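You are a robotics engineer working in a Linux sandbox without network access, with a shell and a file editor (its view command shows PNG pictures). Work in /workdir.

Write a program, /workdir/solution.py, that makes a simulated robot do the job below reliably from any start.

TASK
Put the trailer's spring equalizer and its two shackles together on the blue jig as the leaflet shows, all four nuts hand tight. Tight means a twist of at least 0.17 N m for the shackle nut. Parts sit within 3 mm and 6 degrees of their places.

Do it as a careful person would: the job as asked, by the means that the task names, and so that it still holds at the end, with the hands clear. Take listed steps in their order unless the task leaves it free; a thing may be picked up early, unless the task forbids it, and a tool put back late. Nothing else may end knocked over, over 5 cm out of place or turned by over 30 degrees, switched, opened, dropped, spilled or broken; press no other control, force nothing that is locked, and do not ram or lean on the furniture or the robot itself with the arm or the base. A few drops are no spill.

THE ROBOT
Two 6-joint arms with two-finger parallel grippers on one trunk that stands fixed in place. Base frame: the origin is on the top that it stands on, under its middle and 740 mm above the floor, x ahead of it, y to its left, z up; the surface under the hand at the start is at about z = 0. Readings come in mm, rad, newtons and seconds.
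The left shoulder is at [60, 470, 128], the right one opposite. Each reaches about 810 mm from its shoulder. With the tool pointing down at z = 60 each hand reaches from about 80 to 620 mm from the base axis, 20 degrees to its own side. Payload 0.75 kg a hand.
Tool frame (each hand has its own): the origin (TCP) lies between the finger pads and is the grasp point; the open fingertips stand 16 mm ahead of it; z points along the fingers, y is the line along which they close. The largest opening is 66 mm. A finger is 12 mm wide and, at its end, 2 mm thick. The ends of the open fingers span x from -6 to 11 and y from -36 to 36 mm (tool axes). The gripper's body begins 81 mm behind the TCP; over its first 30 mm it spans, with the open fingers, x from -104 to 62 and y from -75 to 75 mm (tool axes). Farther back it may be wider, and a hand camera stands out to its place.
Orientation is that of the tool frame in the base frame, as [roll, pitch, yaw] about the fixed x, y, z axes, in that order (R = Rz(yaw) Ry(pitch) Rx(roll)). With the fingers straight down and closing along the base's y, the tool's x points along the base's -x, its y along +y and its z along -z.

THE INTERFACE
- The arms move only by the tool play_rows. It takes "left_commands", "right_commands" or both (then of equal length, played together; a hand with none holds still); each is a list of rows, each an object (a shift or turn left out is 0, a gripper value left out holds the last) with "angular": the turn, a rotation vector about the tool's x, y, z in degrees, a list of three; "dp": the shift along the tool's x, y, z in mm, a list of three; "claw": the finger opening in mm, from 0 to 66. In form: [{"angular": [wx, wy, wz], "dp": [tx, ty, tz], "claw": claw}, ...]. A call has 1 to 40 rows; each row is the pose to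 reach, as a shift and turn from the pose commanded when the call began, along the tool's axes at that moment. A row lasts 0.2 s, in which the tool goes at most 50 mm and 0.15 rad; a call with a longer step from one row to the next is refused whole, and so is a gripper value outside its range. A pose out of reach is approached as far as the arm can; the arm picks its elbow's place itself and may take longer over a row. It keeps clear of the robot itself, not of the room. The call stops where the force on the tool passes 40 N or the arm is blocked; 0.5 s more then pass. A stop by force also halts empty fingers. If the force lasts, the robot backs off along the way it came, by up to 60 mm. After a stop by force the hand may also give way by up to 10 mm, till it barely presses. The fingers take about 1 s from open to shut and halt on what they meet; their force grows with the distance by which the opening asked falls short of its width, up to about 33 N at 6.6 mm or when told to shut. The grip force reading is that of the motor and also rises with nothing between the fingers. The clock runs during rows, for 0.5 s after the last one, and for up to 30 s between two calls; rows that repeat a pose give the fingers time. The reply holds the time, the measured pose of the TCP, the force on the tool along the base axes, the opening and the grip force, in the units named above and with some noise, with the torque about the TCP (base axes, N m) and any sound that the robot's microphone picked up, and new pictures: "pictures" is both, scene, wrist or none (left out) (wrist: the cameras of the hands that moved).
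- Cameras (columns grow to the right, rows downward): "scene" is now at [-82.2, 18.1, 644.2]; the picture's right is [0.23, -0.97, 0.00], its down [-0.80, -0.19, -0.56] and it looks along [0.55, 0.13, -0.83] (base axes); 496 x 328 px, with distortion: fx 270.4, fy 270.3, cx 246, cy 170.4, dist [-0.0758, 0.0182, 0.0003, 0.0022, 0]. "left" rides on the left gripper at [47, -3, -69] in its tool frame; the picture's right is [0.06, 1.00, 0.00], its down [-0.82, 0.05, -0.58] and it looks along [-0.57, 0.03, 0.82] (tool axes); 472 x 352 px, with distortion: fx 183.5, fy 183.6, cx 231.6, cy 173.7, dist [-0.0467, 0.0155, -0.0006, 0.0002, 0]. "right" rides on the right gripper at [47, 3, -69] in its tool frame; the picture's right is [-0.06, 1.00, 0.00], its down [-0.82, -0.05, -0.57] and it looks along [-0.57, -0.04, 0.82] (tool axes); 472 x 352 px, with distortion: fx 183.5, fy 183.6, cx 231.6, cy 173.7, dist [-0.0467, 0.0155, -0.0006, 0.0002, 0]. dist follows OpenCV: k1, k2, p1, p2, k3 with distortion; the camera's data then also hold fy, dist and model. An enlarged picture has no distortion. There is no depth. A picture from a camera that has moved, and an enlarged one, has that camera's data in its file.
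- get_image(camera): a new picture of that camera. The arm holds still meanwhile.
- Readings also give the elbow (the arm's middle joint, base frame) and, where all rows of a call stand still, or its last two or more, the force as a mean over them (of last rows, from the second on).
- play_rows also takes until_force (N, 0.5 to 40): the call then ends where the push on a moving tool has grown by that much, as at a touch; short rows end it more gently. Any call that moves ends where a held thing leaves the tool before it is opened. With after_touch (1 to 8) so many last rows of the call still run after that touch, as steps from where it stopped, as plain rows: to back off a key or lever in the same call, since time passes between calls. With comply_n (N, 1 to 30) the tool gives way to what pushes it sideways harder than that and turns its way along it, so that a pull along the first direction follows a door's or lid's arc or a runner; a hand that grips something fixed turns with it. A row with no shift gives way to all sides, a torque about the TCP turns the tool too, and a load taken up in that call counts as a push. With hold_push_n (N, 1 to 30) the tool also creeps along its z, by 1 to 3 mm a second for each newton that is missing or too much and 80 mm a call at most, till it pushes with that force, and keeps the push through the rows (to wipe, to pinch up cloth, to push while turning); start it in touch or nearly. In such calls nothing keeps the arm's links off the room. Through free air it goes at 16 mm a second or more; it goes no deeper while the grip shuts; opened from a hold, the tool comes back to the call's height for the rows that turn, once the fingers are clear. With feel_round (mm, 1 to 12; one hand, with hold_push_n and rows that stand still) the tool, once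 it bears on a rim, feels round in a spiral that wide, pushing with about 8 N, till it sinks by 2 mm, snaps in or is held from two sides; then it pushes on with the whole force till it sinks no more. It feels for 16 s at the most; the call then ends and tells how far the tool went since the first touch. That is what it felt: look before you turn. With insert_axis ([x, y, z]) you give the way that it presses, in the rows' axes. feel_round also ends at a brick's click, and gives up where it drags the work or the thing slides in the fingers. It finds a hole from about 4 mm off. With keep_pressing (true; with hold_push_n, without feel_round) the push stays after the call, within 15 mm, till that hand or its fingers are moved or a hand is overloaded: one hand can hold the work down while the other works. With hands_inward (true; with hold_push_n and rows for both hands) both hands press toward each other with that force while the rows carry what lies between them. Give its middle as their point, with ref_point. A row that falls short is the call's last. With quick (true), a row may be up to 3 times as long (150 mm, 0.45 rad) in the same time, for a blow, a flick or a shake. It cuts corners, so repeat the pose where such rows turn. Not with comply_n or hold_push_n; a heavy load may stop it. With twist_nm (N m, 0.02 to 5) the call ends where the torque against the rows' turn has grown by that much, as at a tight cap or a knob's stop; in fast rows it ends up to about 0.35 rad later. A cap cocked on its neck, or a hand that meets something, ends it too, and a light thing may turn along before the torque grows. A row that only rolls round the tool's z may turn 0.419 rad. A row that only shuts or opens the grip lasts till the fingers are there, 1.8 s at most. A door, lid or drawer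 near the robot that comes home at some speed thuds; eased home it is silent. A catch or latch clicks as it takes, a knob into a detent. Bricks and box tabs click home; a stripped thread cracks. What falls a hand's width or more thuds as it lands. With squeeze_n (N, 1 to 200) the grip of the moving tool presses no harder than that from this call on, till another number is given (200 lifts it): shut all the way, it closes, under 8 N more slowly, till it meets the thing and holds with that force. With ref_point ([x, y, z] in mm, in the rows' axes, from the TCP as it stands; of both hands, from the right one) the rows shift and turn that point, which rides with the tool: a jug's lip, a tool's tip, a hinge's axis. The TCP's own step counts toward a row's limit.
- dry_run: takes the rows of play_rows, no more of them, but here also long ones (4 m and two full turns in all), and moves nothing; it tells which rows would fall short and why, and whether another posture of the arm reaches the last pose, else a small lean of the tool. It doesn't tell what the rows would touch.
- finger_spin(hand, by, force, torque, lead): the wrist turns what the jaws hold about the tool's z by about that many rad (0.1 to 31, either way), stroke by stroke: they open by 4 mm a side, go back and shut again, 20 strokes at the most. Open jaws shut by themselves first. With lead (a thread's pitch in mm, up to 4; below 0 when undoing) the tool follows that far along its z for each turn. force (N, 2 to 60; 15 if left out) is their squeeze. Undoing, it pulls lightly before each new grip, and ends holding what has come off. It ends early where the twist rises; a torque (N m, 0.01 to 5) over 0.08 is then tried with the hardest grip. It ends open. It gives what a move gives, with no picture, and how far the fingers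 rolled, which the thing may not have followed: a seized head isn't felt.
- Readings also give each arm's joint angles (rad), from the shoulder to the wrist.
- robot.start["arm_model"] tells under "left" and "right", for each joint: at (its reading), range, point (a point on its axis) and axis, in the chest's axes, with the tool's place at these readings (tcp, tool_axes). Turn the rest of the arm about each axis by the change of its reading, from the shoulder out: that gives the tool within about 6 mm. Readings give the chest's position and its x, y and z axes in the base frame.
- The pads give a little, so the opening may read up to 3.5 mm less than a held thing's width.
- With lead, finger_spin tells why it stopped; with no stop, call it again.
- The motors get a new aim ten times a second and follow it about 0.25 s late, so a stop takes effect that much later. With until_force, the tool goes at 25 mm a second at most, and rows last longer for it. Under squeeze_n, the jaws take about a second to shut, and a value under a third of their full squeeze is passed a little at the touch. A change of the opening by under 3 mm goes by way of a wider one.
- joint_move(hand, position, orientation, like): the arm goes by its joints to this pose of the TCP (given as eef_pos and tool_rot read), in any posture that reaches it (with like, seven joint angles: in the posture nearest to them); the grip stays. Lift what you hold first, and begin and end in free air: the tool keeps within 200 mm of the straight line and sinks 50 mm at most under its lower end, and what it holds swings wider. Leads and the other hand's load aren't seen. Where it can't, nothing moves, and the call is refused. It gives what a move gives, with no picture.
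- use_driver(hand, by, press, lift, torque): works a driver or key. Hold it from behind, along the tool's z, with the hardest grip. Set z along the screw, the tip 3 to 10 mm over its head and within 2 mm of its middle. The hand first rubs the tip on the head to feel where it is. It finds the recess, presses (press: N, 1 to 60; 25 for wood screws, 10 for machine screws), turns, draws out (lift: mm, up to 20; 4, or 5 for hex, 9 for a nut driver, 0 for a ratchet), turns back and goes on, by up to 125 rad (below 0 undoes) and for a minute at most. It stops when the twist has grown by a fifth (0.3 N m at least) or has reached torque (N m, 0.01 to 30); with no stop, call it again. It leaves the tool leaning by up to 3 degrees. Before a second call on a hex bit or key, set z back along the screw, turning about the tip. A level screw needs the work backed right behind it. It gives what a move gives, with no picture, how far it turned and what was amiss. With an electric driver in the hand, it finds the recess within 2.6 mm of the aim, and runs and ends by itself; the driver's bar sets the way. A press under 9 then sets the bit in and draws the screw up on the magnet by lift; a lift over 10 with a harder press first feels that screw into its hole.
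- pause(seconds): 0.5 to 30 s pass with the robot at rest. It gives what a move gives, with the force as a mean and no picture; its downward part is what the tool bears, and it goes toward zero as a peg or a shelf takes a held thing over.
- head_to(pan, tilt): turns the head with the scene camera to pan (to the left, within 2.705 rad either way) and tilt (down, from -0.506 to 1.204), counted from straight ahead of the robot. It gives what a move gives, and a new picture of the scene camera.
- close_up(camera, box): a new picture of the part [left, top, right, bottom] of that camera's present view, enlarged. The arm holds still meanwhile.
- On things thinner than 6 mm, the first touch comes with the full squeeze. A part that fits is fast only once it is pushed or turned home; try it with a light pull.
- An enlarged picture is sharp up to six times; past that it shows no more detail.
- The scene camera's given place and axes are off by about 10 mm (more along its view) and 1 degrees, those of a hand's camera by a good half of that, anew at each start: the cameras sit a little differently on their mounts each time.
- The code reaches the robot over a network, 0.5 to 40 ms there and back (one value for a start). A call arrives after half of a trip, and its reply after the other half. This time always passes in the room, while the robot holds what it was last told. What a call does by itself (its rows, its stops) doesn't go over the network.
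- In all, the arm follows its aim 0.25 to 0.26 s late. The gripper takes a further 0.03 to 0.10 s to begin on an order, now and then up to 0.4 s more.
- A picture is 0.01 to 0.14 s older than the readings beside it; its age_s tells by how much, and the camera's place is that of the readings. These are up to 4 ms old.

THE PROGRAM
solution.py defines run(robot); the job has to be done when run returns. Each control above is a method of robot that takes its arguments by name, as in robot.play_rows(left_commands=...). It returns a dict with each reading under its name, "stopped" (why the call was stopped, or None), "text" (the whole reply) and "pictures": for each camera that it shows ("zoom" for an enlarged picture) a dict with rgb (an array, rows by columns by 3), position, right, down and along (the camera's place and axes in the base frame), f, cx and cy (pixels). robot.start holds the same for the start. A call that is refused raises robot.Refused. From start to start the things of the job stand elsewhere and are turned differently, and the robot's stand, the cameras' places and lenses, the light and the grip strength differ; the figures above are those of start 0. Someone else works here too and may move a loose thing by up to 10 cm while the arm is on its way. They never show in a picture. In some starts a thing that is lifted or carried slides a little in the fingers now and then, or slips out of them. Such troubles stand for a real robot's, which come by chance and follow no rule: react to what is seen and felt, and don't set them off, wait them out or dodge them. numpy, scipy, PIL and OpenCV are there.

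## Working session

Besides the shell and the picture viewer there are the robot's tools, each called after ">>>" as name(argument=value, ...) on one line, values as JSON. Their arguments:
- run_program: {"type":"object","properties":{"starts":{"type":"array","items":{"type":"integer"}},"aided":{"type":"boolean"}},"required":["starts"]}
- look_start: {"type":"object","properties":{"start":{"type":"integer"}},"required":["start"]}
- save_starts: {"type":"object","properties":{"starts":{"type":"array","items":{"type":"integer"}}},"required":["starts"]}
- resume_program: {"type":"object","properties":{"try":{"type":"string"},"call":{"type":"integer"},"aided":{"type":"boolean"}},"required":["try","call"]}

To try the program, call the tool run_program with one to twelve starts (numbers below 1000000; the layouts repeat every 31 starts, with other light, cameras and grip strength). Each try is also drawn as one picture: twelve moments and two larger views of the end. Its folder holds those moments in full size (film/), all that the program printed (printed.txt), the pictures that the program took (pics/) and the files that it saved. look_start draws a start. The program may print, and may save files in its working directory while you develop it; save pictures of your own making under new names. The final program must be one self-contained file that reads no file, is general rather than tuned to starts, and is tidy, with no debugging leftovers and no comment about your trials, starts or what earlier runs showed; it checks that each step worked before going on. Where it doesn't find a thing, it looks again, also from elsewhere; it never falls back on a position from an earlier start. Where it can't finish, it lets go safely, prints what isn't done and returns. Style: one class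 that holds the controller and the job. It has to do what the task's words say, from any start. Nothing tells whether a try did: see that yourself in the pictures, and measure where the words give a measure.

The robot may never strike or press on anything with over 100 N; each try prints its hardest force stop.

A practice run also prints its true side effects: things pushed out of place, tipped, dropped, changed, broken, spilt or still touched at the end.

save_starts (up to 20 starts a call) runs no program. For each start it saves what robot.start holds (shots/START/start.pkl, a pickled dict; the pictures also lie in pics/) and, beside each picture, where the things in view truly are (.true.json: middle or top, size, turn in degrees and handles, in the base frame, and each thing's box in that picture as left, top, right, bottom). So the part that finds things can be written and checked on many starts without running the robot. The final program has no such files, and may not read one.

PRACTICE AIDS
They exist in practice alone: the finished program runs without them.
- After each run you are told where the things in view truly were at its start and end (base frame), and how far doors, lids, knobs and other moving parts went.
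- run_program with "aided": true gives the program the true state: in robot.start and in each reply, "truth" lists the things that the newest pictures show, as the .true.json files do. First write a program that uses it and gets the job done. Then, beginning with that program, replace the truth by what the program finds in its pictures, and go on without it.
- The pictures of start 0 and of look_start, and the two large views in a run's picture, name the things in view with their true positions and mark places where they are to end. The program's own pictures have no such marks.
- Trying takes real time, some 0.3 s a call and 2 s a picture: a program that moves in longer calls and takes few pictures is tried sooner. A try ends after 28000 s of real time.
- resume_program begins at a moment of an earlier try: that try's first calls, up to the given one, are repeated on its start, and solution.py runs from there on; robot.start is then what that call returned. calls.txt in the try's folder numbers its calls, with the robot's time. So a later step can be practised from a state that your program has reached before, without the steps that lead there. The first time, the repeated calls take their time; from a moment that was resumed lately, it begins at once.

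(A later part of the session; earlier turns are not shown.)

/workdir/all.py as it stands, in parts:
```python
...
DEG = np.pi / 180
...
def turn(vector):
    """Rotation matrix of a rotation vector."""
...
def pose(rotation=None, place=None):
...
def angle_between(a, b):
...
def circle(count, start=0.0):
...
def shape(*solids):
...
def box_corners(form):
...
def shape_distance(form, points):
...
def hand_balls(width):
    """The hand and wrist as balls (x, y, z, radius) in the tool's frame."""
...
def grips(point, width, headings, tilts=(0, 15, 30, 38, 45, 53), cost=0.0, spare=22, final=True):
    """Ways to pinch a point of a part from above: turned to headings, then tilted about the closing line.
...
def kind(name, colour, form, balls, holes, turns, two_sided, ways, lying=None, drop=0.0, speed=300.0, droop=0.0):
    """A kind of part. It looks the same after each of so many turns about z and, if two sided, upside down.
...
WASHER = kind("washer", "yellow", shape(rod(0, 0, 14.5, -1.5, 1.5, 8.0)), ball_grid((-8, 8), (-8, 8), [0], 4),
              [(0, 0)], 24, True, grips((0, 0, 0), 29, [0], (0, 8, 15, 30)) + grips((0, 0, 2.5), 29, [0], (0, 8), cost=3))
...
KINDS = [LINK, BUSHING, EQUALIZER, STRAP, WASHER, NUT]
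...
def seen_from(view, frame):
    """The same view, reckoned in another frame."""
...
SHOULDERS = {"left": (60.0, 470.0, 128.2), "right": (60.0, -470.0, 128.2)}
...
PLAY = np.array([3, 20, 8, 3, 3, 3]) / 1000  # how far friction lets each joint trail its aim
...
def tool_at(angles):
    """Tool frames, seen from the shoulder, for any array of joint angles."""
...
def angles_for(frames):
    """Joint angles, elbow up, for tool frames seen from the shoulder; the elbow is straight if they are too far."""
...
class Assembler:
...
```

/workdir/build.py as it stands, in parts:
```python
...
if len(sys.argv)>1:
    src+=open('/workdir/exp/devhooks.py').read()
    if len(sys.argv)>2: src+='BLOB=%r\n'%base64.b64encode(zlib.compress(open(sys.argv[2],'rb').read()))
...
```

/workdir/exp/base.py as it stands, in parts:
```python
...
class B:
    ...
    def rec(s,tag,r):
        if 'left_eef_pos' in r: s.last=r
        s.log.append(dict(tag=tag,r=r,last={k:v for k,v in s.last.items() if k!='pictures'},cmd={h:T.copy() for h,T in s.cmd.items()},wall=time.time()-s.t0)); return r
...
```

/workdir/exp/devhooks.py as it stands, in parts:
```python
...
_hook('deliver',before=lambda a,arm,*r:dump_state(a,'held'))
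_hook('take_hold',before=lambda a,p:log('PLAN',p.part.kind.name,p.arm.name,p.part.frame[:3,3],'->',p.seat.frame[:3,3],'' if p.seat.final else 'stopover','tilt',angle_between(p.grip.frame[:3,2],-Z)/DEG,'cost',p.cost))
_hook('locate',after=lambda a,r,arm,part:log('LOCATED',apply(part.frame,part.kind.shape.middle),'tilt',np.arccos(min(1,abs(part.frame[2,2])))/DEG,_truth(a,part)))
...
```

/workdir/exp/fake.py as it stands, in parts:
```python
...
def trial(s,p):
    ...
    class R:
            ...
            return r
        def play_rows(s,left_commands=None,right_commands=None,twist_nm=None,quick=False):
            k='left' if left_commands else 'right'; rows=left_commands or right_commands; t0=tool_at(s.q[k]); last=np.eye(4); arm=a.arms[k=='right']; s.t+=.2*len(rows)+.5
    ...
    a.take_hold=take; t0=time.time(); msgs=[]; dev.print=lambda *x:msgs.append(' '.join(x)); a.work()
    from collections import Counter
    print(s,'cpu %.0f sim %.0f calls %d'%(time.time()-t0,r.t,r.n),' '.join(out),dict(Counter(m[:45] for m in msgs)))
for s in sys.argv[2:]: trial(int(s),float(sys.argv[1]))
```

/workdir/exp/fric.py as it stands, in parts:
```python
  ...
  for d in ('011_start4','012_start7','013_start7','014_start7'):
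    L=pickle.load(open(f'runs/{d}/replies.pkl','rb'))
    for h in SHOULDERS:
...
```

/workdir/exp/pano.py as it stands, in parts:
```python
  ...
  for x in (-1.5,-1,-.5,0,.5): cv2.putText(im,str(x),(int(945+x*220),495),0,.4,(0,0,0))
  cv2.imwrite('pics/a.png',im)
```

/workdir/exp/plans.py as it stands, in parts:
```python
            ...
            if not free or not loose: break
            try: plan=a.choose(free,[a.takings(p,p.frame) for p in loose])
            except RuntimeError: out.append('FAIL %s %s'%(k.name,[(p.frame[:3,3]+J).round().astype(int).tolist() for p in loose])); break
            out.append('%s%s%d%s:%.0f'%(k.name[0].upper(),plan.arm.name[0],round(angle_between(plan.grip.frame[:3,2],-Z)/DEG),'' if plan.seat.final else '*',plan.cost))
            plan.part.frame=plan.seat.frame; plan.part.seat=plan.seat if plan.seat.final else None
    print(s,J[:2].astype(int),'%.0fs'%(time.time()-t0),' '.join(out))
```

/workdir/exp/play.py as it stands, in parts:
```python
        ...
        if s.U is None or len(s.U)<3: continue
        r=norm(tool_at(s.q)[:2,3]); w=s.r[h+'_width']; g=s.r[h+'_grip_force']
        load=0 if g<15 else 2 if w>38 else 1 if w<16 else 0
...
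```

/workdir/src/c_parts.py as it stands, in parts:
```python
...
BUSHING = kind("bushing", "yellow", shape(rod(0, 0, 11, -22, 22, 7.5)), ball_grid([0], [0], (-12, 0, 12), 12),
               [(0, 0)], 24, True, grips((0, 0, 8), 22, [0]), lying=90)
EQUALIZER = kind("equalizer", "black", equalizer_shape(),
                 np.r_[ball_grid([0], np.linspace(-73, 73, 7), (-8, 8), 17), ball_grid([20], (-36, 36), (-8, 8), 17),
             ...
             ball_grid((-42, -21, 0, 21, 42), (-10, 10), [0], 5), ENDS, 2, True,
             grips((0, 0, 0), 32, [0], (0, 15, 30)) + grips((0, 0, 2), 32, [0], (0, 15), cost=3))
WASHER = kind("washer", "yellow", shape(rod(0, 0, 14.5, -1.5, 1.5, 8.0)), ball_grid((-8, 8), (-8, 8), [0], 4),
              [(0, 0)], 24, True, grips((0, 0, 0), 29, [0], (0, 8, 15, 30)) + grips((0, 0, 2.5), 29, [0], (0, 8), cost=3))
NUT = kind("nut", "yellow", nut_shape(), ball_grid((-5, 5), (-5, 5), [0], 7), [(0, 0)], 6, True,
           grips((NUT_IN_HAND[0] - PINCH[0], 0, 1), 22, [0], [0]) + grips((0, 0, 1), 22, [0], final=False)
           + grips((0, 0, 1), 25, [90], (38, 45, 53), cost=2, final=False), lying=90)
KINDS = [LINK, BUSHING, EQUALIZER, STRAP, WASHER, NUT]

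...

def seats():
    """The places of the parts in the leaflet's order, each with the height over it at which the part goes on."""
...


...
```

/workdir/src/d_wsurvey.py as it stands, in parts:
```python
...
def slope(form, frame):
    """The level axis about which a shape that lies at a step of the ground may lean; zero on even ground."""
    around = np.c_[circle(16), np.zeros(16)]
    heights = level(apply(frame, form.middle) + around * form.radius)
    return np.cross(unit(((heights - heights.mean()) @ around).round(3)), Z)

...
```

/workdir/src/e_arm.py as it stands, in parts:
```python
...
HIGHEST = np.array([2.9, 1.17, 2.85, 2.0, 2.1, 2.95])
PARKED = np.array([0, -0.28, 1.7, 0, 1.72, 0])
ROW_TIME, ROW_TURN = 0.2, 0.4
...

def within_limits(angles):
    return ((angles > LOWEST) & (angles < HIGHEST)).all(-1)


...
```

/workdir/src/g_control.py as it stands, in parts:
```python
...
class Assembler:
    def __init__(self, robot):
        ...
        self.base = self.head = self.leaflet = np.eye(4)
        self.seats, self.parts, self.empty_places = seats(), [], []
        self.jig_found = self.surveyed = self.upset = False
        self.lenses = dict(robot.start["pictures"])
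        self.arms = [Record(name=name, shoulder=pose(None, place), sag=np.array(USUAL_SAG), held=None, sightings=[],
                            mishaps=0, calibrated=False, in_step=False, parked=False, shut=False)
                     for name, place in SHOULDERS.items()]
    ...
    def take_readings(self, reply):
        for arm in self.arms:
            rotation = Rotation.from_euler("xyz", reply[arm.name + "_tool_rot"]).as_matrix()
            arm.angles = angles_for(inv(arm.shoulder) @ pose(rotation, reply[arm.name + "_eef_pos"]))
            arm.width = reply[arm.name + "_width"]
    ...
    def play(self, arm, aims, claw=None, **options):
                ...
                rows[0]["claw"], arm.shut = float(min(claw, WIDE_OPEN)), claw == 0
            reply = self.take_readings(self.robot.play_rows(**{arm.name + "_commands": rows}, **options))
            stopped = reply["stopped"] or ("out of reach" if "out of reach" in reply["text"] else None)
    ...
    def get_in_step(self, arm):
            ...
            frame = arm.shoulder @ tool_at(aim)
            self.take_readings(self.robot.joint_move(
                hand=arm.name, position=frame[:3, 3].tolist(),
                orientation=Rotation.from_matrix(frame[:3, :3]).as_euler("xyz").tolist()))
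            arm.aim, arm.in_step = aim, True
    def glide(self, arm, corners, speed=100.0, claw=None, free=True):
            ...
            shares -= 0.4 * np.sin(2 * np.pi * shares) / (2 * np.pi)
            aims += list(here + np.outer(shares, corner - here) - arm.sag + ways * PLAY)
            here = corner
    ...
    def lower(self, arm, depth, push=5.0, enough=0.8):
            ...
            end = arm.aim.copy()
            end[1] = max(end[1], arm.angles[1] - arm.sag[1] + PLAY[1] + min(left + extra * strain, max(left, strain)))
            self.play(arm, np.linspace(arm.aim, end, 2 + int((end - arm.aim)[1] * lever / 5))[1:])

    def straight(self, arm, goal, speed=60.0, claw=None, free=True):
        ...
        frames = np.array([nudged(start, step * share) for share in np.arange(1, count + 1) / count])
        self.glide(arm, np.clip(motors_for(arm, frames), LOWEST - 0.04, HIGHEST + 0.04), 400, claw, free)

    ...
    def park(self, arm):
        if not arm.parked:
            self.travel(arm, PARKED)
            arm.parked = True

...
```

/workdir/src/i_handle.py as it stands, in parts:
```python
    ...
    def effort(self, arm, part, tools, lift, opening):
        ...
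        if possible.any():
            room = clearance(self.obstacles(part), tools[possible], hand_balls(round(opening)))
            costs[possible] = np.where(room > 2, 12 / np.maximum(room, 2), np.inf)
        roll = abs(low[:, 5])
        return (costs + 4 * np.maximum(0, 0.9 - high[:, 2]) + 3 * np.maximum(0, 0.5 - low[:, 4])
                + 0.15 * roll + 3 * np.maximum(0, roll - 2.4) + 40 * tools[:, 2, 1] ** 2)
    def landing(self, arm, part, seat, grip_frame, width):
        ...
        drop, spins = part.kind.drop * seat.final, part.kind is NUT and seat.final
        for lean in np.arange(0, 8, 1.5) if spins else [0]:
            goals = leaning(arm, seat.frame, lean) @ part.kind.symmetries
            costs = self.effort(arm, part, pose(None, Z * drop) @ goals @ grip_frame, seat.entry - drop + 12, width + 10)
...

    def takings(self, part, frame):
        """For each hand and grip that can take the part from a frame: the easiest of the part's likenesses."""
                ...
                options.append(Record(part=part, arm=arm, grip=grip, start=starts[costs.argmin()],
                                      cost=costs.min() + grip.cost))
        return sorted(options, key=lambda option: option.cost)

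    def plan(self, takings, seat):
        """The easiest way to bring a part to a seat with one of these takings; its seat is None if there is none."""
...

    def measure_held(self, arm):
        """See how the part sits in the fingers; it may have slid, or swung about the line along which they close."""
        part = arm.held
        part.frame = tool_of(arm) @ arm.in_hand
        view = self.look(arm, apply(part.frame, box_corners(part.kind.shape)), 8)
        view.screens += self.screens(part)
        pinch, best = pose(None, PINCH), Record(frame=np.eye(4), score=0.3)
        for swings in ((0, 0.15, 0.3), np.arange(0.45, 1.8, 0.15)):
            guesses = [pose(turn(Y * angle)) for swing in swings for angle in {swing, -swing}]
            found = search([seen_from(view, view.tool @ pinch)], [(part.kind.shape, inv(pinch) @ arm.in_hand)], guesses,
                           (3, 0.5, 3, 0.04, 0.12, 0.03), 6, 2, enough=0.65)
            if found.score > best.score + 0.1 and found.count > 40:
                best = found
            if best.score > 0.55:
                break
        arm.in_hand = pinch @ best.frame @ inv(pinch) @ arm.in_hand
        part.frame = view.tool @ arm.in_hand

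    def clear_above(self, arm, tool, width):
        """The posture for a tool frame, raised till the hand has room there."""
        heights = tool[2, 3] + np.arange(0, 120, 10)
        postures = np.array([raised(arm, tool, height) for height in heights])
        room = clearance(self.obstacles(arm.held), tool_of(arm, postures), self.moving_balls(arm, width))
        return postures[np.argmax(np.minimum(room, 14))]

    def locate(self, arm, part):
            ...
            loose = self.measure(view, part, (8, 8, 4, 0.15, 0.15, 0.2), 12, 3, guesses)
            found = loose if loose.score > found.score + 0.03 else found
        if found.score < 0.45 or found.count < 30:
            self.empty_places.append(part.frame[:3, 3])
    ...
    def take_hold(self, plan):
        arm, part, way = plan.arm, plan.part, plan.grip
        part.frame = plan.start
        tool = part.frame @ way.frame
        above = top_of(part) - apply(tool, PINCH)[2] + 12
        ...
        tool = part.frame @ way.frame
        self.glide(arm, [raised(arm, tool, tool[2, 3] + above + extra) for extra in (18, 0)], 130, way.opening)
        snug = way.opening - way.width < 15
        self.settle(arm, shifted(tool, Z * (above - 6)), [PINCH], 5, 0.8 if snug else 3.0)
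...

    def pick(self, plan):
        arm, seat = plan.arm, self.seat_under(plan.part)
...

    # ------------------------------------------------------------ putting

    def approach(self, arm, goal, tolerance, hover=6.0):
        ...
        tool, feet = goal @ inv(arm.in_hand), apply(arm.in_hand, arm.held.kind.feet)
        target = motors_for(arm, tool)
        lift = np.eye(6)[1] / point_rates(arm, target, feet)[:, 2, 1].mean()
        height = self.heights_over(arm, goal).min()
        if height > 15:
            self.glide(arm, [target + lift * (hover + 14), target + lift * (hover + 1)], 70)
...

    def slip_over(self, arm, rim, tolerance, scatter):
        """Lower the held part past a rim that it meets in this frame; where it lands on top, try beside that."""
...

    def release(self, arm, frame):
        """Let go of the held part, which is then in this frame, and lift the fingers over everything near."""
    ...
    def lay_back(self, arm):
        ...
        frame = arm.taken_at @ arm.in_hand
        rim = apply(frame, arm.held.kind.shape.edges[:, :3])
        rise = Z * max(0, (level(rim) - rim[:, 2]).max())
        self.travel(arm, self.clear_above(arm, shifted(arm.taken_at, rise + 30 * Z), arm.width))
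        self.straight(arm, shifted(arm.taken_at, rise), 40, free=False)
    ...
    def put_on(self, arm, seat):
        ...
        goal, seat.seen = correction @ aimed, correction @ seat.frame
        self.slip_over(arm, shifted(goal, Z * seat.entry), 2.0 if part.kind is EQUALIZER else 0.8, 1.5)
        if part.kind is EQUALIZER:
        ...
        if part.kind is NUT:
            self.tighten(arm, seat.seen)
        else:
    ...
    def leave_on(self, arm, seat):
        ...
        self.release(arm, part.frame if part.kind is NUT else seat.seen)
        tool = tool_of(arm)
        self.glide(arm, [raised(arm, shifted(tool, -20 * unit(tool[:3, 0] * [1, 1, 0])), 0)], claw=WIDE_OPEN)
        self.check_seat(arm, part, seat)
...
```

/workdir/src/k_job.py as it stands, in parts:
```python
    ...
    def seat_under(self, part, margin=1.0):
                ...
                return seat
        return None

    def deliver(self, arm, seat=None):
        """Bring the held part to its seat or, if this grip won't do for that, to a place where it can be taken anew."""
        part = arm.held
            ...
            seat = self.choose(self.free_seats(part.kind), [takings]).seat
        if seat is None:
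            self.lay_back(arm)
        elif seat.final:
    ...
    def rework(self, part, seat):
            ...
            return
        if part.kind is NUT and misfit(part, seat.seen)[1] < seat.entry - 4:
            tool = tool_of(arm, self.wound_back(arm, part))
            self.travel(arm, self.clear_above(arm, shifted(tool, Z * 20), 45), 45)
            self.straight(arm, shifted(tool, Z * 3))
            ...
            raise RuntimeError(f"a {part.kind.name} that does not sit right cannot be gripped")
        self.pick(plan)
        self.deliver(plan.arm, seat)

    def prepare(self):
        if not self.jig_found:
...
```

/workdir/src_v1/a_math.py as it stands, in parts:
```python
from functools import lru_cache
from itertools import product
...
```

```bash
cd /workdir && cat > exp/lag.py <<'EOF'
from dev import *
import json
im=np.full((640,1400,3),255,np.uint8)
for n,d in enumerate(sys.argv[1:]):
    L=pickle.load(open(d+'/replies.pkl','rb')); aim={}; q={}
    for name,k,r in L:
        if name=='joint_move': aim[k['hand']]=angles_for(inv(pose(None,SHOULDERS[k['hand']]))@pose(Rotation.from_euler('xyz',k['orientation']).as_matrix(),k['position']))
        if 'left_eef_pos' not in r: continue
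        q0=q; q={h:angles_for(pose(Rotation.from_euler('xyz',r[h+'_tool_rot']).as_matrix(),np.array(r[h+'_eef_pos'])-SHOULDERS[h])) for h in SHOULDERS}
        if name!='play_rows': continue
        h='left' if 'left_commands' in k else 'right'
        if r['stopped']: aim.pop(h,None)
        if h not in aim: continue
        A=np.array([aim[h]]+[angles_for(tool_at(aim[h])@pose(turn(np.array(w['angular'])*DEG),w['dp'])) for w in k[h+'_commands']]); aim[h]=A[-1]
        rad=norm(tool_at(q[h])[:2,3]); lag=(q[h]-aim[h])[1]*1000; moved=(q[h]-q0[h])[1]*1000; w=r[h+'_width']
        low=abs(np.delete(A[-1]-A[0],1)).max()<1e-6 and A[-1,1]>A[0,1]+1e-4
        if r[h+'_grip_force']>10 and (w<16 or w>40): continue
        x0,y0=n*350,(h=='right')*320
        P=lambda rad,l:(int(x0+(rad-150)*.65),int(y0+250-l*4))
        if low and moved>2: cv2.circle(im,P(rad,lag),3,(0,0,255) if r[h+'_grip_force']<10 else (0,160,255),-1)
        elif len(A)>3 and abs(moved)>8 and abs(abs(A[-1,1]-A[-2,1])-PLAY[1])<1e-4: cv2.circle(im,P(rad,(q[h]-A[-2])[1]*1000),2,(255,0,0) if A[-1,1]>A[-2,1] else (0,160,0),1)
        for l in (-10,0,10,20,30,40,50): cv2.line(im,P(150,l),P(160,l),(0,0,0)); cv2.putText(im,str(l),P(162,l-1),0,.3,(0,0,0))
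        for x in (300,400,500,600): cv2.putText(im,str(x),P(x-15,-15),0,.3,(0,0,0))
cv2.imwrite('pics/a.png',im)
EOF
./py exp/lag.py runs/022_start{0,6,8,13}
```

```text
(no output)
```

View /workdir/pics/a.png

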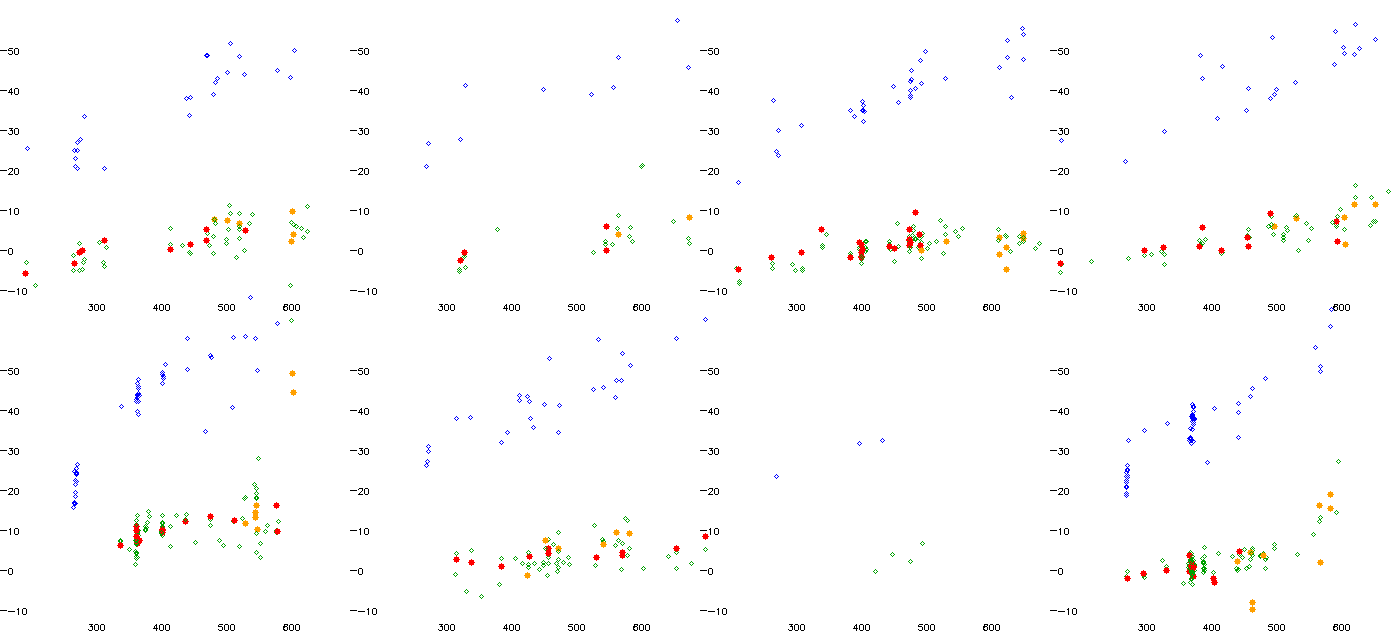

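```bash
cd /workdir && cat >> dev.py <<'EOF'
def state(run,n):
    import io,zlib
    class U(pickle.Unpickler):
        def persistent_load(s,n): return next(k for k in KINDS if k.name==n)
    ns=sorted(int(f.split('/')[-1][:-4]) for f in glob.glob(f'/workdir/runs/{run}/state/*.pkl')); n=max(k for k in ns if k<=n)
    a=Assembler.__new__(Assembler); vars(a).update(U(io.BytesIO(zlib.decompress(open(f'/workdir/runs/{run}/state/{n}.pkl','rb').read()))).load()); return a
EOF
cat > /tmp/d.py <<'EOF'
from dev import *
a=state('022_start6',446)
for p in a.parts:
    if p.kind is WASHER and not p.seat: print(p.frame[:3,3],p.frame[:3,2],[(t.arm.name[0],round(t.cost,1)) for t in a.takings(p,p.frame)][:4])
p=[p for p in a.parts if p.kind is WASHER and not p.seat][0]
for s in a.free_seats(WASHER): print(s.frame[:3,3],[(arm.name[0],round(angle_between(g.frame[:3,2],-Z)/DEG),round(a.landing(arm,p,s,g.frame,g.width)[1],1)) for arm in a.arms for g in WASHER.grips[:7]])
for run,n in (('022_start8',350),('022_start13',760)):
    a=state(run,n); arm=[r for r in a.arms if r.held]
    if not arm: continue
    arm=arm[0]; p=arm.held; s=a.free_seats()[0]
    for G in (inv(arm.in_hand),):
        t=pose(None,Z*p.kind.drop)@s.frame@p.kind.symmetries[:2]@G
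        print(motors_for(arm,t),motors_for(arm,pose(None,Z*(s.entry-p.kind.drop+12))@t),clearance(a.obstacles(p),t,hand_balls(52)))
EOF
./py /tmp/d.py; ./lg 022_start6 339 429 "PLAN|SEAT"; ./lg 022_start13 400 480 "PLAN|SEAT|HELD"
```

```text
[ -54.45 -165.92   18.48] [ 0. -0.  1.] [('r', np.float64(1.5)), ('r', np.float64(1.6)), ('r', np.float64(1.7)), ('r', np.float64(1.9))]
[ -54.69 -331.35   18.49] [ 0. -0.  1.] [('r', np.float64(1.4)), ('r', np.float64(1.6)), ('r', np.float64(1.6)), ('r', np.float64(1.9))]
[10.  73.  85.5] [('l', 30, np.float64(inf)), ('l', 15, np.float64(inf)), ('l', 8, np.float64(inf)), ('l', 0, np.float64(inf)), ('l', 8, np.float64(inf)), ('l', 15, np.float64(inf)), ('l', 30, np.float64(inf)), ('r', 30, np.float64(inf)), ('r', 15, np.float64(inf)), ('r', 8, np.float64(inf)), ('r', 0, np.float64(inf)), ('r', 8, np.float64(inf)), ('r', 15, np.float64(inf)), ('r', 30, np.float64(inf))]
[ 10.  -73.   85.5] [('l', 30, np.float64(inf)), ('l', 15, np.float64(inf)), ('l', 8, np.float64(inf)), ('l', 0, np.float64(inf)), ('l', 8, np.float64(inf)), ('l', 15, np.float64(inf)), ('l', 30, np.float64(inf)), ('r', 30, np.float64(inf)), ('r', 15, np.float64(inf)), ('r', 8, np.float64(inf)), ('r', 0, np.float64(inf)), ('r', 8, np.float64(inf)), ('r', 15, np.float64(inf)), ('r', 30, np.float64(inf))]
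[[-0.97  0.83  0.7  -0.12  1.44  0.62]
 [-1.05  1.78  0.2   3.03  2.18  2.59]] [[-0.97  0.97  0.25 -0.12  1.75  0.58]
 [-1.05  1.7   0.2   3.03  2.11  2.6 ]] [   4.38 -130.47]
 339 493.9 PLAN strap right [55.6 -240.8 22.0] -> [-23.0 73.0 81.0] tilt 15.00 cost 2.38
 363 531.1 SEAT strap True True [0.6 -1.3 0.9] [0.1 0.2 0.2] true [-23 73 81] -90.0 0
 363 531.1 PLAN strap right [55.7 -175.7 22.0] -> [-23.0 -73.0 81.0] tilt 0.00 cost 2.26
 384 562.7 SEAT strap True True [-0.3 -1.3 0.1] [0.6 -0.4 0.3] true [-23 -73 81] -92.0 0
 384 562.7 PLAN washer right [-54.8 -220.7 18.5] -> [-56.0 73.0 85.5] tilt 0.00 cost 6.56
 406 591.7 SEAT washer True True [1.3 0.0 0.8] [0.5 -0.3 0.0] true [-56 73 86] 59.0 0
 406 591.7 PLAN washer right [-54.8 -276.0 18.5] -> [-56.0 -73.0 85.5] tilt 0.00 cost 5.87
 429 622.8 SEAT washer True True [-0.2 0.8 -0.1] [0.4 -0.9 0.2] true [-56 -72 86] 58.0 0
 404 588.6 HELD [9.3 -72.9 97.1] tilt 5.82 in [2.7 0.0 12.0] w 27.50 true [10 -72 97] -102.0 6
 409 594.6 SEAT washer True True [0.2 0.6 0.0] [0.3 -1.4 0.1] true [11 -72 86] -102.0 0
 409 594.6 PLAN washer right [-54.2 -220.8 18.5] -> [10.0 73.0 85.5] tilt 15.00 cost 8.20
 420 609.9 HELD [-55.0 -219.6 59.7] tilt 2.93 in [2.9 -0.0 12.4] w 27.50 true [-54 -219 60] -90.0 0
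 422 613.8 HELD [-30.3 -79.1 130.7] tilt 0.86 in [3.0 -0.0 12.1] w 27.50 true [-29 -78 131] -152.0 4
 429 620.7 HELD [-55.9 -74.7 96.6] tilt 3.75 in [3.0 0.0 12.7] w 27.50 true [-55 -74 97] -151.0 4
 434 626.4 SEAT washer True True [-0.0 -1.2 -0.2] [0.1 -1.6 0.0] true [-55 -74 86] -151.0 0
 434 626.4 PLAN washer right [-54.5 -165.4 18.5] -> [10.0 73.0 85.5] tilt 15.00 cost 8.28
 444 638.8 HELD [-54.1 -164.6 59.4] tilt 6.51 in [4.2 0.1 11.1] w 27.50 true [-53 -164 59] -91.0 0
 463 650.8 PLAN washer right [-55.7 -165.2 21.9] -> [10.0 73.0 85.5] tilt 15.00 cost 7.94
 472 666.5 HELD [-54.1 -166.1 60.5] tilt 0.69 in [4.0 0.0 12.7] w 27.20 true [-54 -165 61] -90.0 0
```

```bash
cd /workdir && cat > /tmp/e6.py <<'EOF'
import sys; sys.path.insert(0,'/workdir')
from edit import *
sub('src/a_math.py','from functools','from collections import Counter\nfrom functools')
# arm
sub('src/e_arm.py','PARKED =','RESERVE = np.array([0.04, 0.04, 0.17, 0.04, 0.04, 0.1])  # what the joints can do beyond the range that plans use\nPARKED =')
sub('src/e_arm.py','''def within_limits(angles):
    return ((angles > LOWEST) & (angles < HIGHEST)).all(-1)
''','''def within_limits(angles, reserve=0.0):
    return ((angles > LOWEST - reserve) & (angles < HIGHEST + reserve)).all(-1)


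def play_of(arm):
    """How far each joint trails its aim; friction grows with the load."""
    return PLAY + (arm.held.kind.droop if arm.held else 0) * np.array([0, 0.45, 0.15, 0, 0, 0])
''')
sub('src/g_control.py','ways * PLAY)','ways * play_of(arm))')
sub('src/g_control.py','''            end[1] = max(end[1], arm.angles[1] - arm.sag[1] + PLAY[1] + min(left + extra * strain, max(left, strain)))
''','''            lead = play_of(arm)[1] + min(left + extra * strain, max(left, strain))
            end[1] = max(end[1], arm.angles[1] - arm.sag[1] + lead)
''')
sub('src/g_control.py','LOWEST - 0.04, HIGHEST + 0.04','LOWEST - RESERVE, HIGHEST + RESERVE')
sub('src/g_control.py','''        self.seats, self.parts, self.empty_places = seats(), [], []
''','''        self.seats, self.parts, self.empty_places, self.letdowns = seats(), [], [], Counter()
''')
sub('src/g_control.py','mishaps=0, calibrated','way=None, mishaps=0, calibrated')
# parts
sub('src/c_parts.py','(0, 15), cost=3))','(0, 15), cost=3), drop=2)')
sub('src/c_parts.py','''              [(0, 0)], 24, True, grips((0, 0, 0), 29, [0], (0, 8, 15, 30)) + grips((0, 0, 2.5), 29, [0], (0, 8), cost=3))''',
'''              [(0, 0)], 24, True,
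              grips((0, 0, 0.5), 29, [0], (0, 8, 15, 30)) + grips((0, 0, 2.5), 29, [0], (0, 8), cost=3), drop=4)''')
sub('src/c_parts.py','def seats():','''def sunk(form, frame):
    """The point of a shape that is deepest in the ground, and how deep; below zero if it is in the air."""
    rim = apply(frame, form.edges[:, :3])
    depths = level(rim) - rim[:, 2]
    return rim[depths.argmax()], depths.max()


def seats():''')
sub('src/d_wsurvey.py','''    heights = level(apply(frame, form.middle) + around * form.radius)
''','''    places = apply(frame, form.middle) + around * form.radius
    heights = np.where(abs(places[:, 1]) < JIG.high[1], level(places), np.minimum(level(places), BOARD_TOP))
''')
sub('src/d_wsurvey.py','a shape that lies at a step of the ground may lean; zero on even ground','a shape at the edge of the board or the jig may lean; zero elsewhere')
# handle
sub('src/i_handle.py','''            room = clearance(self.obstacles(part), tools[possible], hand_balls(round(opening)))
''','''            room = clearance(self.obstacles(part), tools[possible], hand_balls(round(opening))) + 4 * (arm.held is part)
''')
sub('src/i_handle.py','''        roll = abs(low[:, 5])
        return (costs + 4 * np.maximum(0, 0.9 - high[:, 2]) + 3''','''        roll, stretch = abs(low[:, 5]), np.interp(high[:, 2], [0.45, 0.68, 0.9], [8, 0.9, 0])
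        return (costs + stretch + 3''')
sub('src/i_handle.py','''        for lean in np.arange(0, 8, 1.5) if spins else [0]:
''','''        most_lean = 3.5 if seat.final and part.kind.shape.high[2] > 10 else 8
        for lean in np.arange(0, most_lean, 1.5) if spins or arm.held is part else [0]:
''')
sub('src/i_handle.py','cost=costs.min() + grip.cost))','cost=costs.min() + grip.cost + self.letdowns[arm.name, id(grip)] ** 2 / 2))')
between('src/i_handle.py','    def measure_held(','    def clear_above(','''    def measure_held(self, arm):
        """See how the part sits in the fingers, where it may have slid, swung or rolled. False if that doesn't show."""
        part = arm.held
        if abs(arm.width - part.width) > 4:
            raise RuntimeError(f"a {part.kind.name} slipped out of the fingers")
        part.frame = tool_of(arm) @ arm.in_hand
        view = self.look(arm, apply(part.frame, box_corners(part.kind.shape)), 8)
        view.screens += self.screens(part)
        pinch = pose(None, PINCH)
        views, members = [seen_from(view, view.tool @ pinch)], [(part.kind.shape, inv(pinch) @ arm.in_hand)]
        found = search(views, members, [pose(turn(Y * swing)) for swing in (0, -0.15, 0.15, -0.3, 0.3)],
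                       (3, 0.5, 3, 0.04, 0.12, 0.03), 6, 2, enough=0.65)
        if found.score < 0.52:
            rolls = np.linspace(-1, 1, 11) if part.kind is LINK else [0]
            guesses = [pose(turn(Y * swing) @ turn(arm.in_hand[:3, 2] * roll), Z * slid)
                       for swing in np.linspace(-0.8, 0.8, 9) for roll in rolls for slid in (0, 6)]
            other = search(views, members, guesses, (3, 0.5, 3, 0.1, 0.12, 0.1), 6, 3, enough=0.7)
            found = other if other.score > 0.57 and other.count > 60 else found
        if found.score > 0.45:
            arm.in_hand = pinch @ found.frame @ inv(pinch) @ arm.in_hand
        part.frame = view.tool @ arm.in_hand
        return found.score > 0.45

''')
sub('src/i_handle.py','''            found = loose if loose.score > found.score + 0.03 else found
''','''            up = loose.frame[:3, 2] * np.sign(loose.frame[2, 2])
            if angle_between(up, Z) * form.radius < 3:
                loose.frame = pose(align(up, Z) @ loose.frame[:3, :3], loose.frame[:3, 3])
            found = loose if loose.score > found.score + 0.03 else found
''')
sub('src/i_handle.py','''        part.frame = plan.start
''','''        part.frame, arm.way = plan.start, way
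''')
between('src/i_handle.py','    def pick(self, plan):','    # ------------------------------------------------------------ putting','''    def tip_up(self, arm):
        """Roll the held link up over the edge on which it lies, as far as there is room. True if it then stands."""
        link, frames = arm.held, [arm.held.frame]
        step = turn(turn_vector(align(link.frame[:3, 2], Z)) / 16)
        for _ in range(16):
            foot, _ = sunk(LINK.shape, frames[-1])
            frame = pose(step, foot) @ shifted(frames[-1], -foot)
            frame = shifted(frame, Z * sunk(LINK.shape, frame)[1])
            tool = frame @ inv(arm.in_hand)
            if not within_limits(motors_for(arm, tool)) or clearance(self.obstacles(link), tool, hand_balls(26)) < 2:
                break
            frames.append(frame)
        self.glide(arm, motors_for(arm, np.array(frames) @ inv(arm.in_hand)), 250, free=False)
        heads = level(apply(frames[-1], ball_grid((-42, -24, 24, 42), (-9, 9), [0], 0)[:, :3]))
        return self.measure_held(arm) and link.frame[2, 2] > np.cos(12 * DEG) and np.ptp(heads) == 0

    def fetch(self, plan):
        """Take a part and bring it to the plan's seat. A lying link is stood up first: lifted flat, it would roll."""
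        arm, part = plan.arm, plan.part
        self.take_hold(plan)
        awkward = part.kind is LINK and part.frame[2, 2] < 0.5
        if awkward and self.tip_up(arm):
            return self.release(arm, pose(align(part.frame[:3, 2], Z) @ part.frame[:3, :3], part.frame[:3, 3]))
        self.glide(arm, [raised(arm, tool_of(arm), tool_of(arm)[2, 3] + 40)], 70)
        if not self.measure_held(arm) and awkward:
            return self.lay_back(arm)
        return self.deliver(arm, plan.seat)

''')
sub('src/i_handle.py','''        target = motors_for(arm, tool)
        lift =''','''        target = motors_for(arm, tool)
        if not within_limits(target, RESERVE) or norm(gap(tool_of(arm), tool)[3:]) > 12 * DEG:
            raise RuntimeError(f"a {arm.held.kind.name} has shifted in the fingers")
        lift =''')
between('src/i_handle.py','    def slip_over(','    def release(','''    def slip_over(self, arm, rim, tolerance, offsets):
        """Lower the held part past a rim that it meets in this frame; while it lands on top, try the next offset."""
        weight = 500 * arm.held.kind.droop
        for offset in offsets:
            self.approach(arm, shifted(rim, np.r_[offset, 0]), tolerance)
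            self.lower(arm, self.heights_over(arm, rim).mean() + 7, 5 + weight, enough=3)
            self.measure_held(arm)
            if self.heights_over(arm, rim).max() < -2.5:
                return True
        return False

''')
sub('src/i_handle.py','''        rim = apply(frame, arm.held.kind.shape.edges[:, :3])
        rise = Z * max(0, (level(rim) - rim[:, 2]).max())
''','''        rise = Z * max(0, sunk(arm.held.kind.shape, frame)[1])
        self.letdowns[arm.name, id(arm.way)] += 1
''')
between('src/i_handle.py','        self.slip_over(arm, shifted(goal, Z * seat.entry)','        tool = tool_of(arm)\n        self.glide(arm, [raised(arm, shifted(tool, -20','''        offsets = np.r_[np.zeros((2, 2)), 1.5 * circle(4), 2.5 * circle(4, np.pi / 4)]
        if not self.slip_over(arm, shifted(goal, Z * seat.entry), 2.0 if part.kind is EQUALIZER else 0.8, offsets):
            raise RuntimeError(f"a {part.kind.name} does not go on")
        self.bring_home(arm, seat, goal)

    def bring_home(self, arm, seat, goal):
        """Take a part that has gone on down to its seat, let go of it and look at it."""
        part, slides = arm.held, arm.held.kind is not NUT
        if part.kind is NUT:
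            self.tighten(arm, seat.seen)
        if part.kind is EQUALIZER and self.heights_over(arm, goal).max() > 41:
            self.straight(arm, shifted(goal, Z * 54) @ inv(arm.in_hand), 30)
            slides = self.slip_over(arm, shifted(goal, Z * 44), 0.7, np.zeros((4, 2)))
        if slides:
            self.straight(arm, shifted(goal, Z * part.kind.drop) @ inv(arm.in_hand), 40, free=False)
        self.release(arm, part.frame if part.kind is NUT else seat.seen)
''')
between('src/k_job.py','            self.tighten(arm, seat.seen)','    def prepare(','''            return self.bring_home(arm, seat, seat.seen)
        plan = self.plan(self.takings(part, part.frame), seat)
        if plan.seat is None:
            raise RuntimeError(f"a {part.kind.name} that does not sit right cannot be gripped")
        if not threaded:
            return self.fetch(plan)
        self.take_hold(plan)
        goal = max(seat.seen @ part.kind.symmetries, key=lambda frame: np.sum(frame[:3, :3] * part.frame[:3, :3]))
        return self.bring_home(plan.arm, seat, goal)

''')
sub('src/k_job.py','''            return
        if part.kind is NUT and misfit(part, seat.seen)[1] < seat.entry - 4:
''','''            return None
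        threaded = misfit(part, seat.seen)[1] < seat.entry - 4
        if threaded and part.kind is NUT:
''')
sub('src/k_job.py','''        self.pick(plan)
        return self.deliver(plan.arm, plan.seat)
''','''        return self.fetch(plan)
''')
sub('src/k_job.py','''            if not arm.parked:
                clear =''','''            if not arm.parked:
                self.letdowns[arm.name, id(arm.way)] += 1
                clear =''')
sub('src/k_job.py','''        if seat is None:
            self.lay_back''','''        if seat is None or arm.mishaps > 3:
            self.lay_back''')
sub('exp/plans.py','''            try: plan=a.choose(free,[a.takings(p,p.frame) for p in loose])
            except RuntimeError: out''','''            plan=a.choose(free,[a.takings(p,p.frame) for p in loose])
            if plan.seat is None: out''')
sub('exp/plans.py','''            plan.part.frame=plan.seat.frame;''','''            if k is LINK and plan.start[2,2]<.5:
                plan.part.frame=plan.start; plan.arm.held=plan.part; plan.arm.in_hand=inv(plan.grip.frame); a.glide=lambda arm,c,*x,**y:out.append('(arc %d)'%(len(c)-1)); a.measure_held=lambda arm:False; a.tip_up(plan.arm); plan.arm.held=None
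            plan.part.frame=plan.seat.frame;''')
EOF
python3 /tmp/e6.py && python3 build.py && (./py exp/plans.py 0 1 2 3 4 5 6 7 > /tmp/s1.txt 2>&1 & ./py exp/plans.py 8 9 10 11 12 13 14 15 > /tmp/s2.txt 2>&1; wait; cat /tmp/s1.txt /tmp/s2.txt)
```

```text
0 [405  15] 18s Ll0:1 Ll53:8 (arc 16) Br30:3 Br15:2 Bl30:3 Bl0:2 Bl0:2 El15:5 Sr0:2 Sr0*:14 Sl0:7 Wr30:8 Wr8:5 Wr0:5 Wr0*:18 Wl0:10 Nr0:7 Nr45*:17 Nl0:6
1 [355 -35] 10s Lr0:1 Ll0:1 Bl15:2 Br15:2 Br0:2 Bl30:3 Bl0:2 El15:7 Sr15:3 Sr0:2 Wr30:6 Wr15:6 Wr0:5 Wr0:5 Nr0:6 Nr0:11
2 [355 -35] 7s Lr0:1 Ll0:1 Br15:2 Bl38:4 Bl30:3 Bl15:2 Bl0:2 El15:7 Sr15:3 Sr0:2 Wr30:6 Wr15:6 Wr0:5 Wr0:5 Nr0:6 Nr0:6
3 [355 -85] 9s Lr0:1 Ll0:1 Bl15:2 Br0:2 Br15:2 Bl45:5 Bl38:5 El8*:4 Er0:3 Sr0:2 Sr0:2 Wr8:5 Wr0:5 Wr0:5 Wr0:5 Nr0:7 Nr15*:13 Nr0:6
4 [305 -35] 6s Lr15:1 Ll0:1 Bl30:3 Bl30:3 Bl15:2 Bl0:2 Bl15:3 El15:4 Sr15:3 Sr0:2 Wr15:6 Wr8:5 Wr0:5 Wr0:5 Nr0:7 Nr0:6
5 [355 -35] 10s Ll45:6 (arc 16) Ll53:6 (arc 16) Bl38:4 Bl30:3 Bl30:3 Bl15:2 Bl45:5 El15:7 Sr15:3 Sr0:2 Wr30:6 Wr15:6 Wr0:5 Wr0:5 Nr38*:17 Nr0:6 Nr45*:17 Nl0:6
6 [405 -85] 6s Lr0:1 Lr0:1 Br15:2 Br30:3 Br45:4 Bl38:5 Bl15:2 El8*:5 Er8:3 Sr15:2 Sr0:2 Wr15:6 Wr8:5 Wr0:5 Wr0:5 Nr0:7 Nr0:9
7 [405  15] 12s Lr0:1 Ll0:1 Bl15:3 Bl30:3 Bl30:3 Bl0:2 Bl0:2 El15:5 Sr0:2 Sr0*:14 Sl0:7 Wr30:8 Wr8:5 Wr0:5 Wr0*:18 Wl0:10 Nr0:7 Nr0:6
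8 [355 -35] 7s Ll30:2 Ll45:6 (arc 16) Bl15:2 Bl38:4 Bl30:3 Bl30:3 Bl45:7 El15:7 Sr15:3 Sr0:2 Wr30:6 Wr15:6 Wr0:5 Wr0:5 Nr0:6 FAIL nut [[148, -26, 6]]
9 [305 -35] 8s Ll15:2 Ll0:1 Br15:3 Br15:3 Bl15:2 Bl0:2 Bl15:3 El15:6 Sr15:3 Sr0:2 Wr15:6 Wr8:5 Wr0:5 Wr0:5 Nr0:7 Nr0:6
10 [355 -85] 9s Lr0:1 Ll0:1 Bl15:2 Br0:2 Br0:2 Bl45:5 Bl38:4 FAIL equalizer [[471, 140, 31]] Sr0:2 Sr0:2 Wr8:5 Wr0:5 Wr0:5 Wr0:5 Nr0:7 Nr38*:18 Nr0:6
11 [355 -35] 7s Lr0:1 Ll0:1 Br15:2 Bl38:4 Bl30:3 Bl15:2 Bl45:6 El15*:6 Er8:3 Sr15:3 Sr0:2 Wr30:6 Wr15:6 Wr0:5 Wr0:5 Nl0:6 Nr0:6
12 [355 -35] 7s Ll30:2 Ll0:1 Br15:2 Bl38:4 Bl30:3 Bl15:2 Bl53:10 El15:8 Sr15:3 Sr0:2 Wr30:6 Wr15:6 Wr0:5 Wr0:5 Nl0:6 Nr0:6
13 [355 -35] 6s Ll30:2 Ll0:1 Br15:2 Bl15:2 Bl38:4 Bl30:3 Bl45:6 El8*:5 Er0:4 Sr15:3 Sr0:2 Wr30:6 Wr15:6 Wr0:5 Wr0:5 Nl0:6 Nl0:6
14 [355 -35] 9s Lr0:1 Ll0:1 Br15:2 Br15:3 Bl30:3 Bl30:3 Bl45:8 El15:7 Sr15:3 Sr0:2 Wr30:6 Wr15:6 Wr0:5 Wr0:5 Nr15*:12 Nr0:6 Nr38*:16 Nl0:6
15 [405 -85] 7s Ll45:4 Ll53:6 (arc 16) Br15:2 Br15:2 Br38:4 Bl38:5 Bl45:5 El15*:8 Er0:3 Sr15:2 Sr0:2 Wr15:6 Wr8:5 Wr0:5 Wr0:5 Nr0:6 Nr0:6
```

```bash
cd /workdir && cat > /tmp/e7.py <<'EOF'
import sys; sys.path.insert(0,'/workdir')
from edit import *
between('src/i_handle.py','    def takings(','    def plan(','''    def takings(self, part, frame, ways=None):
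        """For each hand and grip that can take the part from a frame: the easiest of the part's likenesses."""
        starts, options = frame @ part.kind.symmetries, []
        for arm, grip in product(self.arms, ways or part.kind.grips):
            for opening, risk in ((grip.opening, 0), (grip.width + 8, 3)):
                costs = self.effort(arm, part, starts @ grip.frame, 45, opening)
                if np.isfinite(costs).any():
                    cost = costs.min() + grip.cost + risk + self.letdowns[arm.name, id(grip)] ** 2 / 2
                    options.append(Record(part=part, arm=arm, grip=grip, opening=opening,
                                          start=starts[costs.argmin()], cost=cost))
                    break
        return sorted(options, key=lambda option: option.cost)

''')
sub('src/i_handle.py','130, way.opening)','130, plan.opening)')
sub('src/i_handle.py','snug = way.opening -','snug = plan.opening -')
sub('src/c_parts.py','''+ grips((0, 0, 1), 22, [0], final=False)
''','''+ grips((0, 0, 1), 22, [0], final=False)
           + [way for x in (-4, 4) for way in grips((x, 0, 3), 22, [0], (0, 30), cost=4, final=False)]
''')
sub('src/c_parts.py','KINDS = [','''TOWING_GRIPS = [way for y in BOLT_Y for way in
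                grips((0, y, 14), 32, np.sign(y) * 14 + np.array([90, 270]), (0, 15, 30, 45), final=False)]
KINDS = [''')
sub('src/i_handle.py','''    # ------------------------------------------------------------ putting
''','''    def plan_tow(self, part):
        """A taking by one end, with a shift along the ground after which the equalizer can be gripped properly."""
        best = Record(cost=np.inf, shift=None)
        takings, obstacles = self.takings(part, part.frame, TOWING_GRIPS), self.obstacles(part)
        for length, direction in product((45, 90, 135), np.c_[circle(16), np.zeros(16)]):
            moves = np.array([pose(None, 8 * Z + direction * gone) for gone in np.arange(15, length + 1, 15)])
            room = clearance(obstacles[1:], moves @ part.frame, part.kind.balls).min()
            after = self.takings(part, moves[-1] @ part.frame) if room > 0 else []
            for taking in takings if after else ():
                cost = taking.cost + 2 * after[0].cost + length / 60 + 10 / (room + 2)
                tools = moves @ taking.start @ taking.grip.frame
                if cost < best.cost and np.isfinite(self.effort(taking.arm, part, tools, 30, taking.opening)).all():
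                    best = Record(**{**vars(taking), "cost": cost, "shift": length * direction})
        return best

    def tow(self, part):
        """Draw the equalizer out of a corner where the hand has no room over its middle."""
        plan = self.plan_tow(part)
        if plan.shift is None:
            raise RuntimeError("the equalizer cannot be gripped")
        self.take_hold(plan)
        arm, tool = plan.arm, tool_of(plan.arm)
        for shift in (8 * Z, 8 * Z + plan.shift, plan.shift):
            self.straight(arm, shifted(tool, shift), 40, free=False)
        self.release(arm, shifted(part.frame, plan.shift))
        self.surveyed = False

    # ------------------------------------------------------------ putting
''')
sub('src/k_job.py','''        if plan.seat is None:
            raise RuntimeError(f"no {sort''','''        if plan.seat is None and sort is EQUALIZER and loose:
            return self.tow(loose[0])
        if plan.seat is None:
            raise RuntimeError(f"no {sort''')
sub('exp/devhooks.py',"p.seat.frame[:3,3],'' if p.seat.final else 'stopover'","*((p.seat.frame[:3,3],'' if p.seat.final else 'stopover') if hasattr(p,'seat') else ('tow',p.shift))")
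EOF
python3 /tmp/e7.py && cat > exp/rand.py <<'EOF'
from plans import *
W=[world(s) for s in range(16)]
def mid(p): return apply(p.frame,p.kind.shape.middle)
def gapto(p,obs): 
    P=apply(p.frame,p.kind.shape.edges[::4,:3]); return min(shape_distance(f,apply(inv(fr),P)).min() for f,fr in obs)
if sys.argv[1]=='stats':
    for k in KINDS:
        if k in (STRAP,WASHER) if False else k.name in('strap','washer'): continue
        M=np.array([mid(p) for a,J in W for p in a.parts if p.kind is k]); G=[gapto(p,[(o.kind.shape,o.frame) for o in a.parts if o is not p]) for a,J in W for p in a.parts if p.kind is k]; F=[gapto(p,a.obstacles(p)[1:6]) for a,J in W for p in a.parts if p.kind is k]
        print(k.name,M.min(0),M.max(0),np.sort(G)[:6].round(),np.sort(F)[:6].round())
    sys.exit()
for seed in range(int(sys.argv[1]),int(sys.argv[2])):
    rng=np.random.default_rng(seed); a,_=world(seed%16); J=np.array([rng.choice([305,355,405]),rng.choice([15,-35,-85]),0]); a.base=pose(None,-J); a.leaflet=pose(None,Y*rng.uniform(-40,85))
    for arm in a.arms: arm.given_base=a.base@arm.shoulder; set_model(arm,np.zeros(15))
    a.parts=[p for p in a.parts if p.kind.name in('strap','washer')]
    for k in [EQUALIZER]+[LINK]*2+[BUSHING]*5+[NUT]*4:
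        pool=[p for w,_ in W for p in w.parts if p.kind is k]
        while True:
            o=pool[rng.integers(len(pool))]; R=turn(Z*rng.uniform(0,6.3))@turn(X*(0 if abs(o.frame[2,2])>.5 else (98 if k is LINK else 90))*DEG)
            f=pose(R,mid(o)+np.r_[rng.uniform(-45,45,2),0]-R@k.shape.middle); f=shifted(f,Z*sunk(k.shape,f)[1]); p=Record(kind=k,frame=f,seat=None)
            if gapto(p,a.obstacles()[1:6])>3 and gapto(p,a.obstacles()[6:])>8 and level(sunk(k.shape,f)[0])==level(mid(p))<10: break
        a.parts.append(p)
    out=[]
    for it in range(40):
        if not a.free_seats(): break
        k=a.free_seats()[0].kind; loose=[p for p in a.parts if p.kind is k and not p.seat]
        if k.name in('strap','washer') and seed%3: loose[0].seat=a.free_seats()[0]; loose[0].frame=loose[0].seat.frame; continue
        plan=a.choose(a.free_seats(k),[a.takings(p,p.frame) for p in loose])
        if plan.seat is None and k is EQUALIZER and out.count('tow')<2:
            t=a.plan_tow(loose[0])
            if t.shift is not None: loose[0].frame=shifted(loose[0].frame,t.shift); out.append('tow'); continue
        if plan.seat is None:
            p=loose[0]; out.append('FAIL %s jig%s base%s up%.1f takings%d'%(k.name,mid(p).round(),(mid(p)+J).round(),p.frame[2,2],len(a.takings(p,p.frame)))); p.seat=a.free_seats()[0]; p.frame=p.seat.frame; continue
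        plan.part.frame=plan.seat.frame; plan.part.seat=plan.seat if plan.seat.final else None
    if out or it>26: print(seed,J[:2],it,out,flush=True)
EOF
./py exp/rand.py stats; (timeout 500 ./py exp/rand.py 0 40 > /tmp/s1.txt 2>&1 & timeout 500 ./py exp/rand.py 40 80 > /tmp/s2.txt 2>&1; wait; cat /tmp/s1.txt /tmp/s2.txt)
```

```text
link [-314.  -66.   12.] [ 86. 482.  51.] [22. 26. 32. 32. 33. 33.] [-4.  1.  3.  3.  4.  8.]
bushing [-328. -119.   11.] [186. 438.  31.] [17. 18. 22. 25. 25. 26.] [-4.  1.  1.  3.  5.  7.]
equalizer [ 13. 167.  29.] [154. 392.  31.] [17. 18. 26. 26. 50. 51.] [ 9. 18. 21. 23. 25. 25.]
nut [-280. -391.    6.] [145. 115.  15.] [28. 29. 32. 32. 33. 37.] [ 5. 19. 24. 24. 25. 26.]
1 [355 -35] 20 ['FAIL link jig[-130.  474.   12.] base[225. 439.  12.] up-0.1 takings0']
12 [355  15] 19 ['FAIL nut jig[121. -50.  15.] base[476. -35.  15.] up1.0 takings0']
15 [405 -85] 19 ['FAIL link jig[-283.  124.   12.] base[122.  39.  12.] up-0.1 takings0']
29 [405  15] 18 ['FAIL link jig[-101.  521.   12.] base[304. 536.  12.] up-0.1 takings0']
34 [305  15] 18 ['FAIL nut jig[122. -74.  15.] base[427. -59.  15.] up1.0 takings0']
41 [355 -85] 20 ['tow']
42 [305 -85] 19 ['FAIL link jig[ -7. 513.  12.] base[298. 428.  12.] up-0.1 takings0']
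50 [405 -85] 20 ['FAIL link jig[ 11. 462.  12.] base[416. 377.  12.] up-0.1 takings0', 'tow']
55 [405 -85] 19 ['FAIL link jig[-129.  502.   12.] base[276. 417.  12.] up-0.1 takings0']
58 [355  15] 19 ['FAIL nut jig[-212. -332.   11.] base[ 143. -317.   11.] up0.0 takings0']
68 [355 -35] 19 ['FAIL link jig[-315.  324.   12.] base[ 40. 289.  12.] up-0.1 takings0']
76 [355 -85] 20 ['FAIL link jig[-133.  481.   12.] base[222. 396.  12.] up-0.1 takings0']
```

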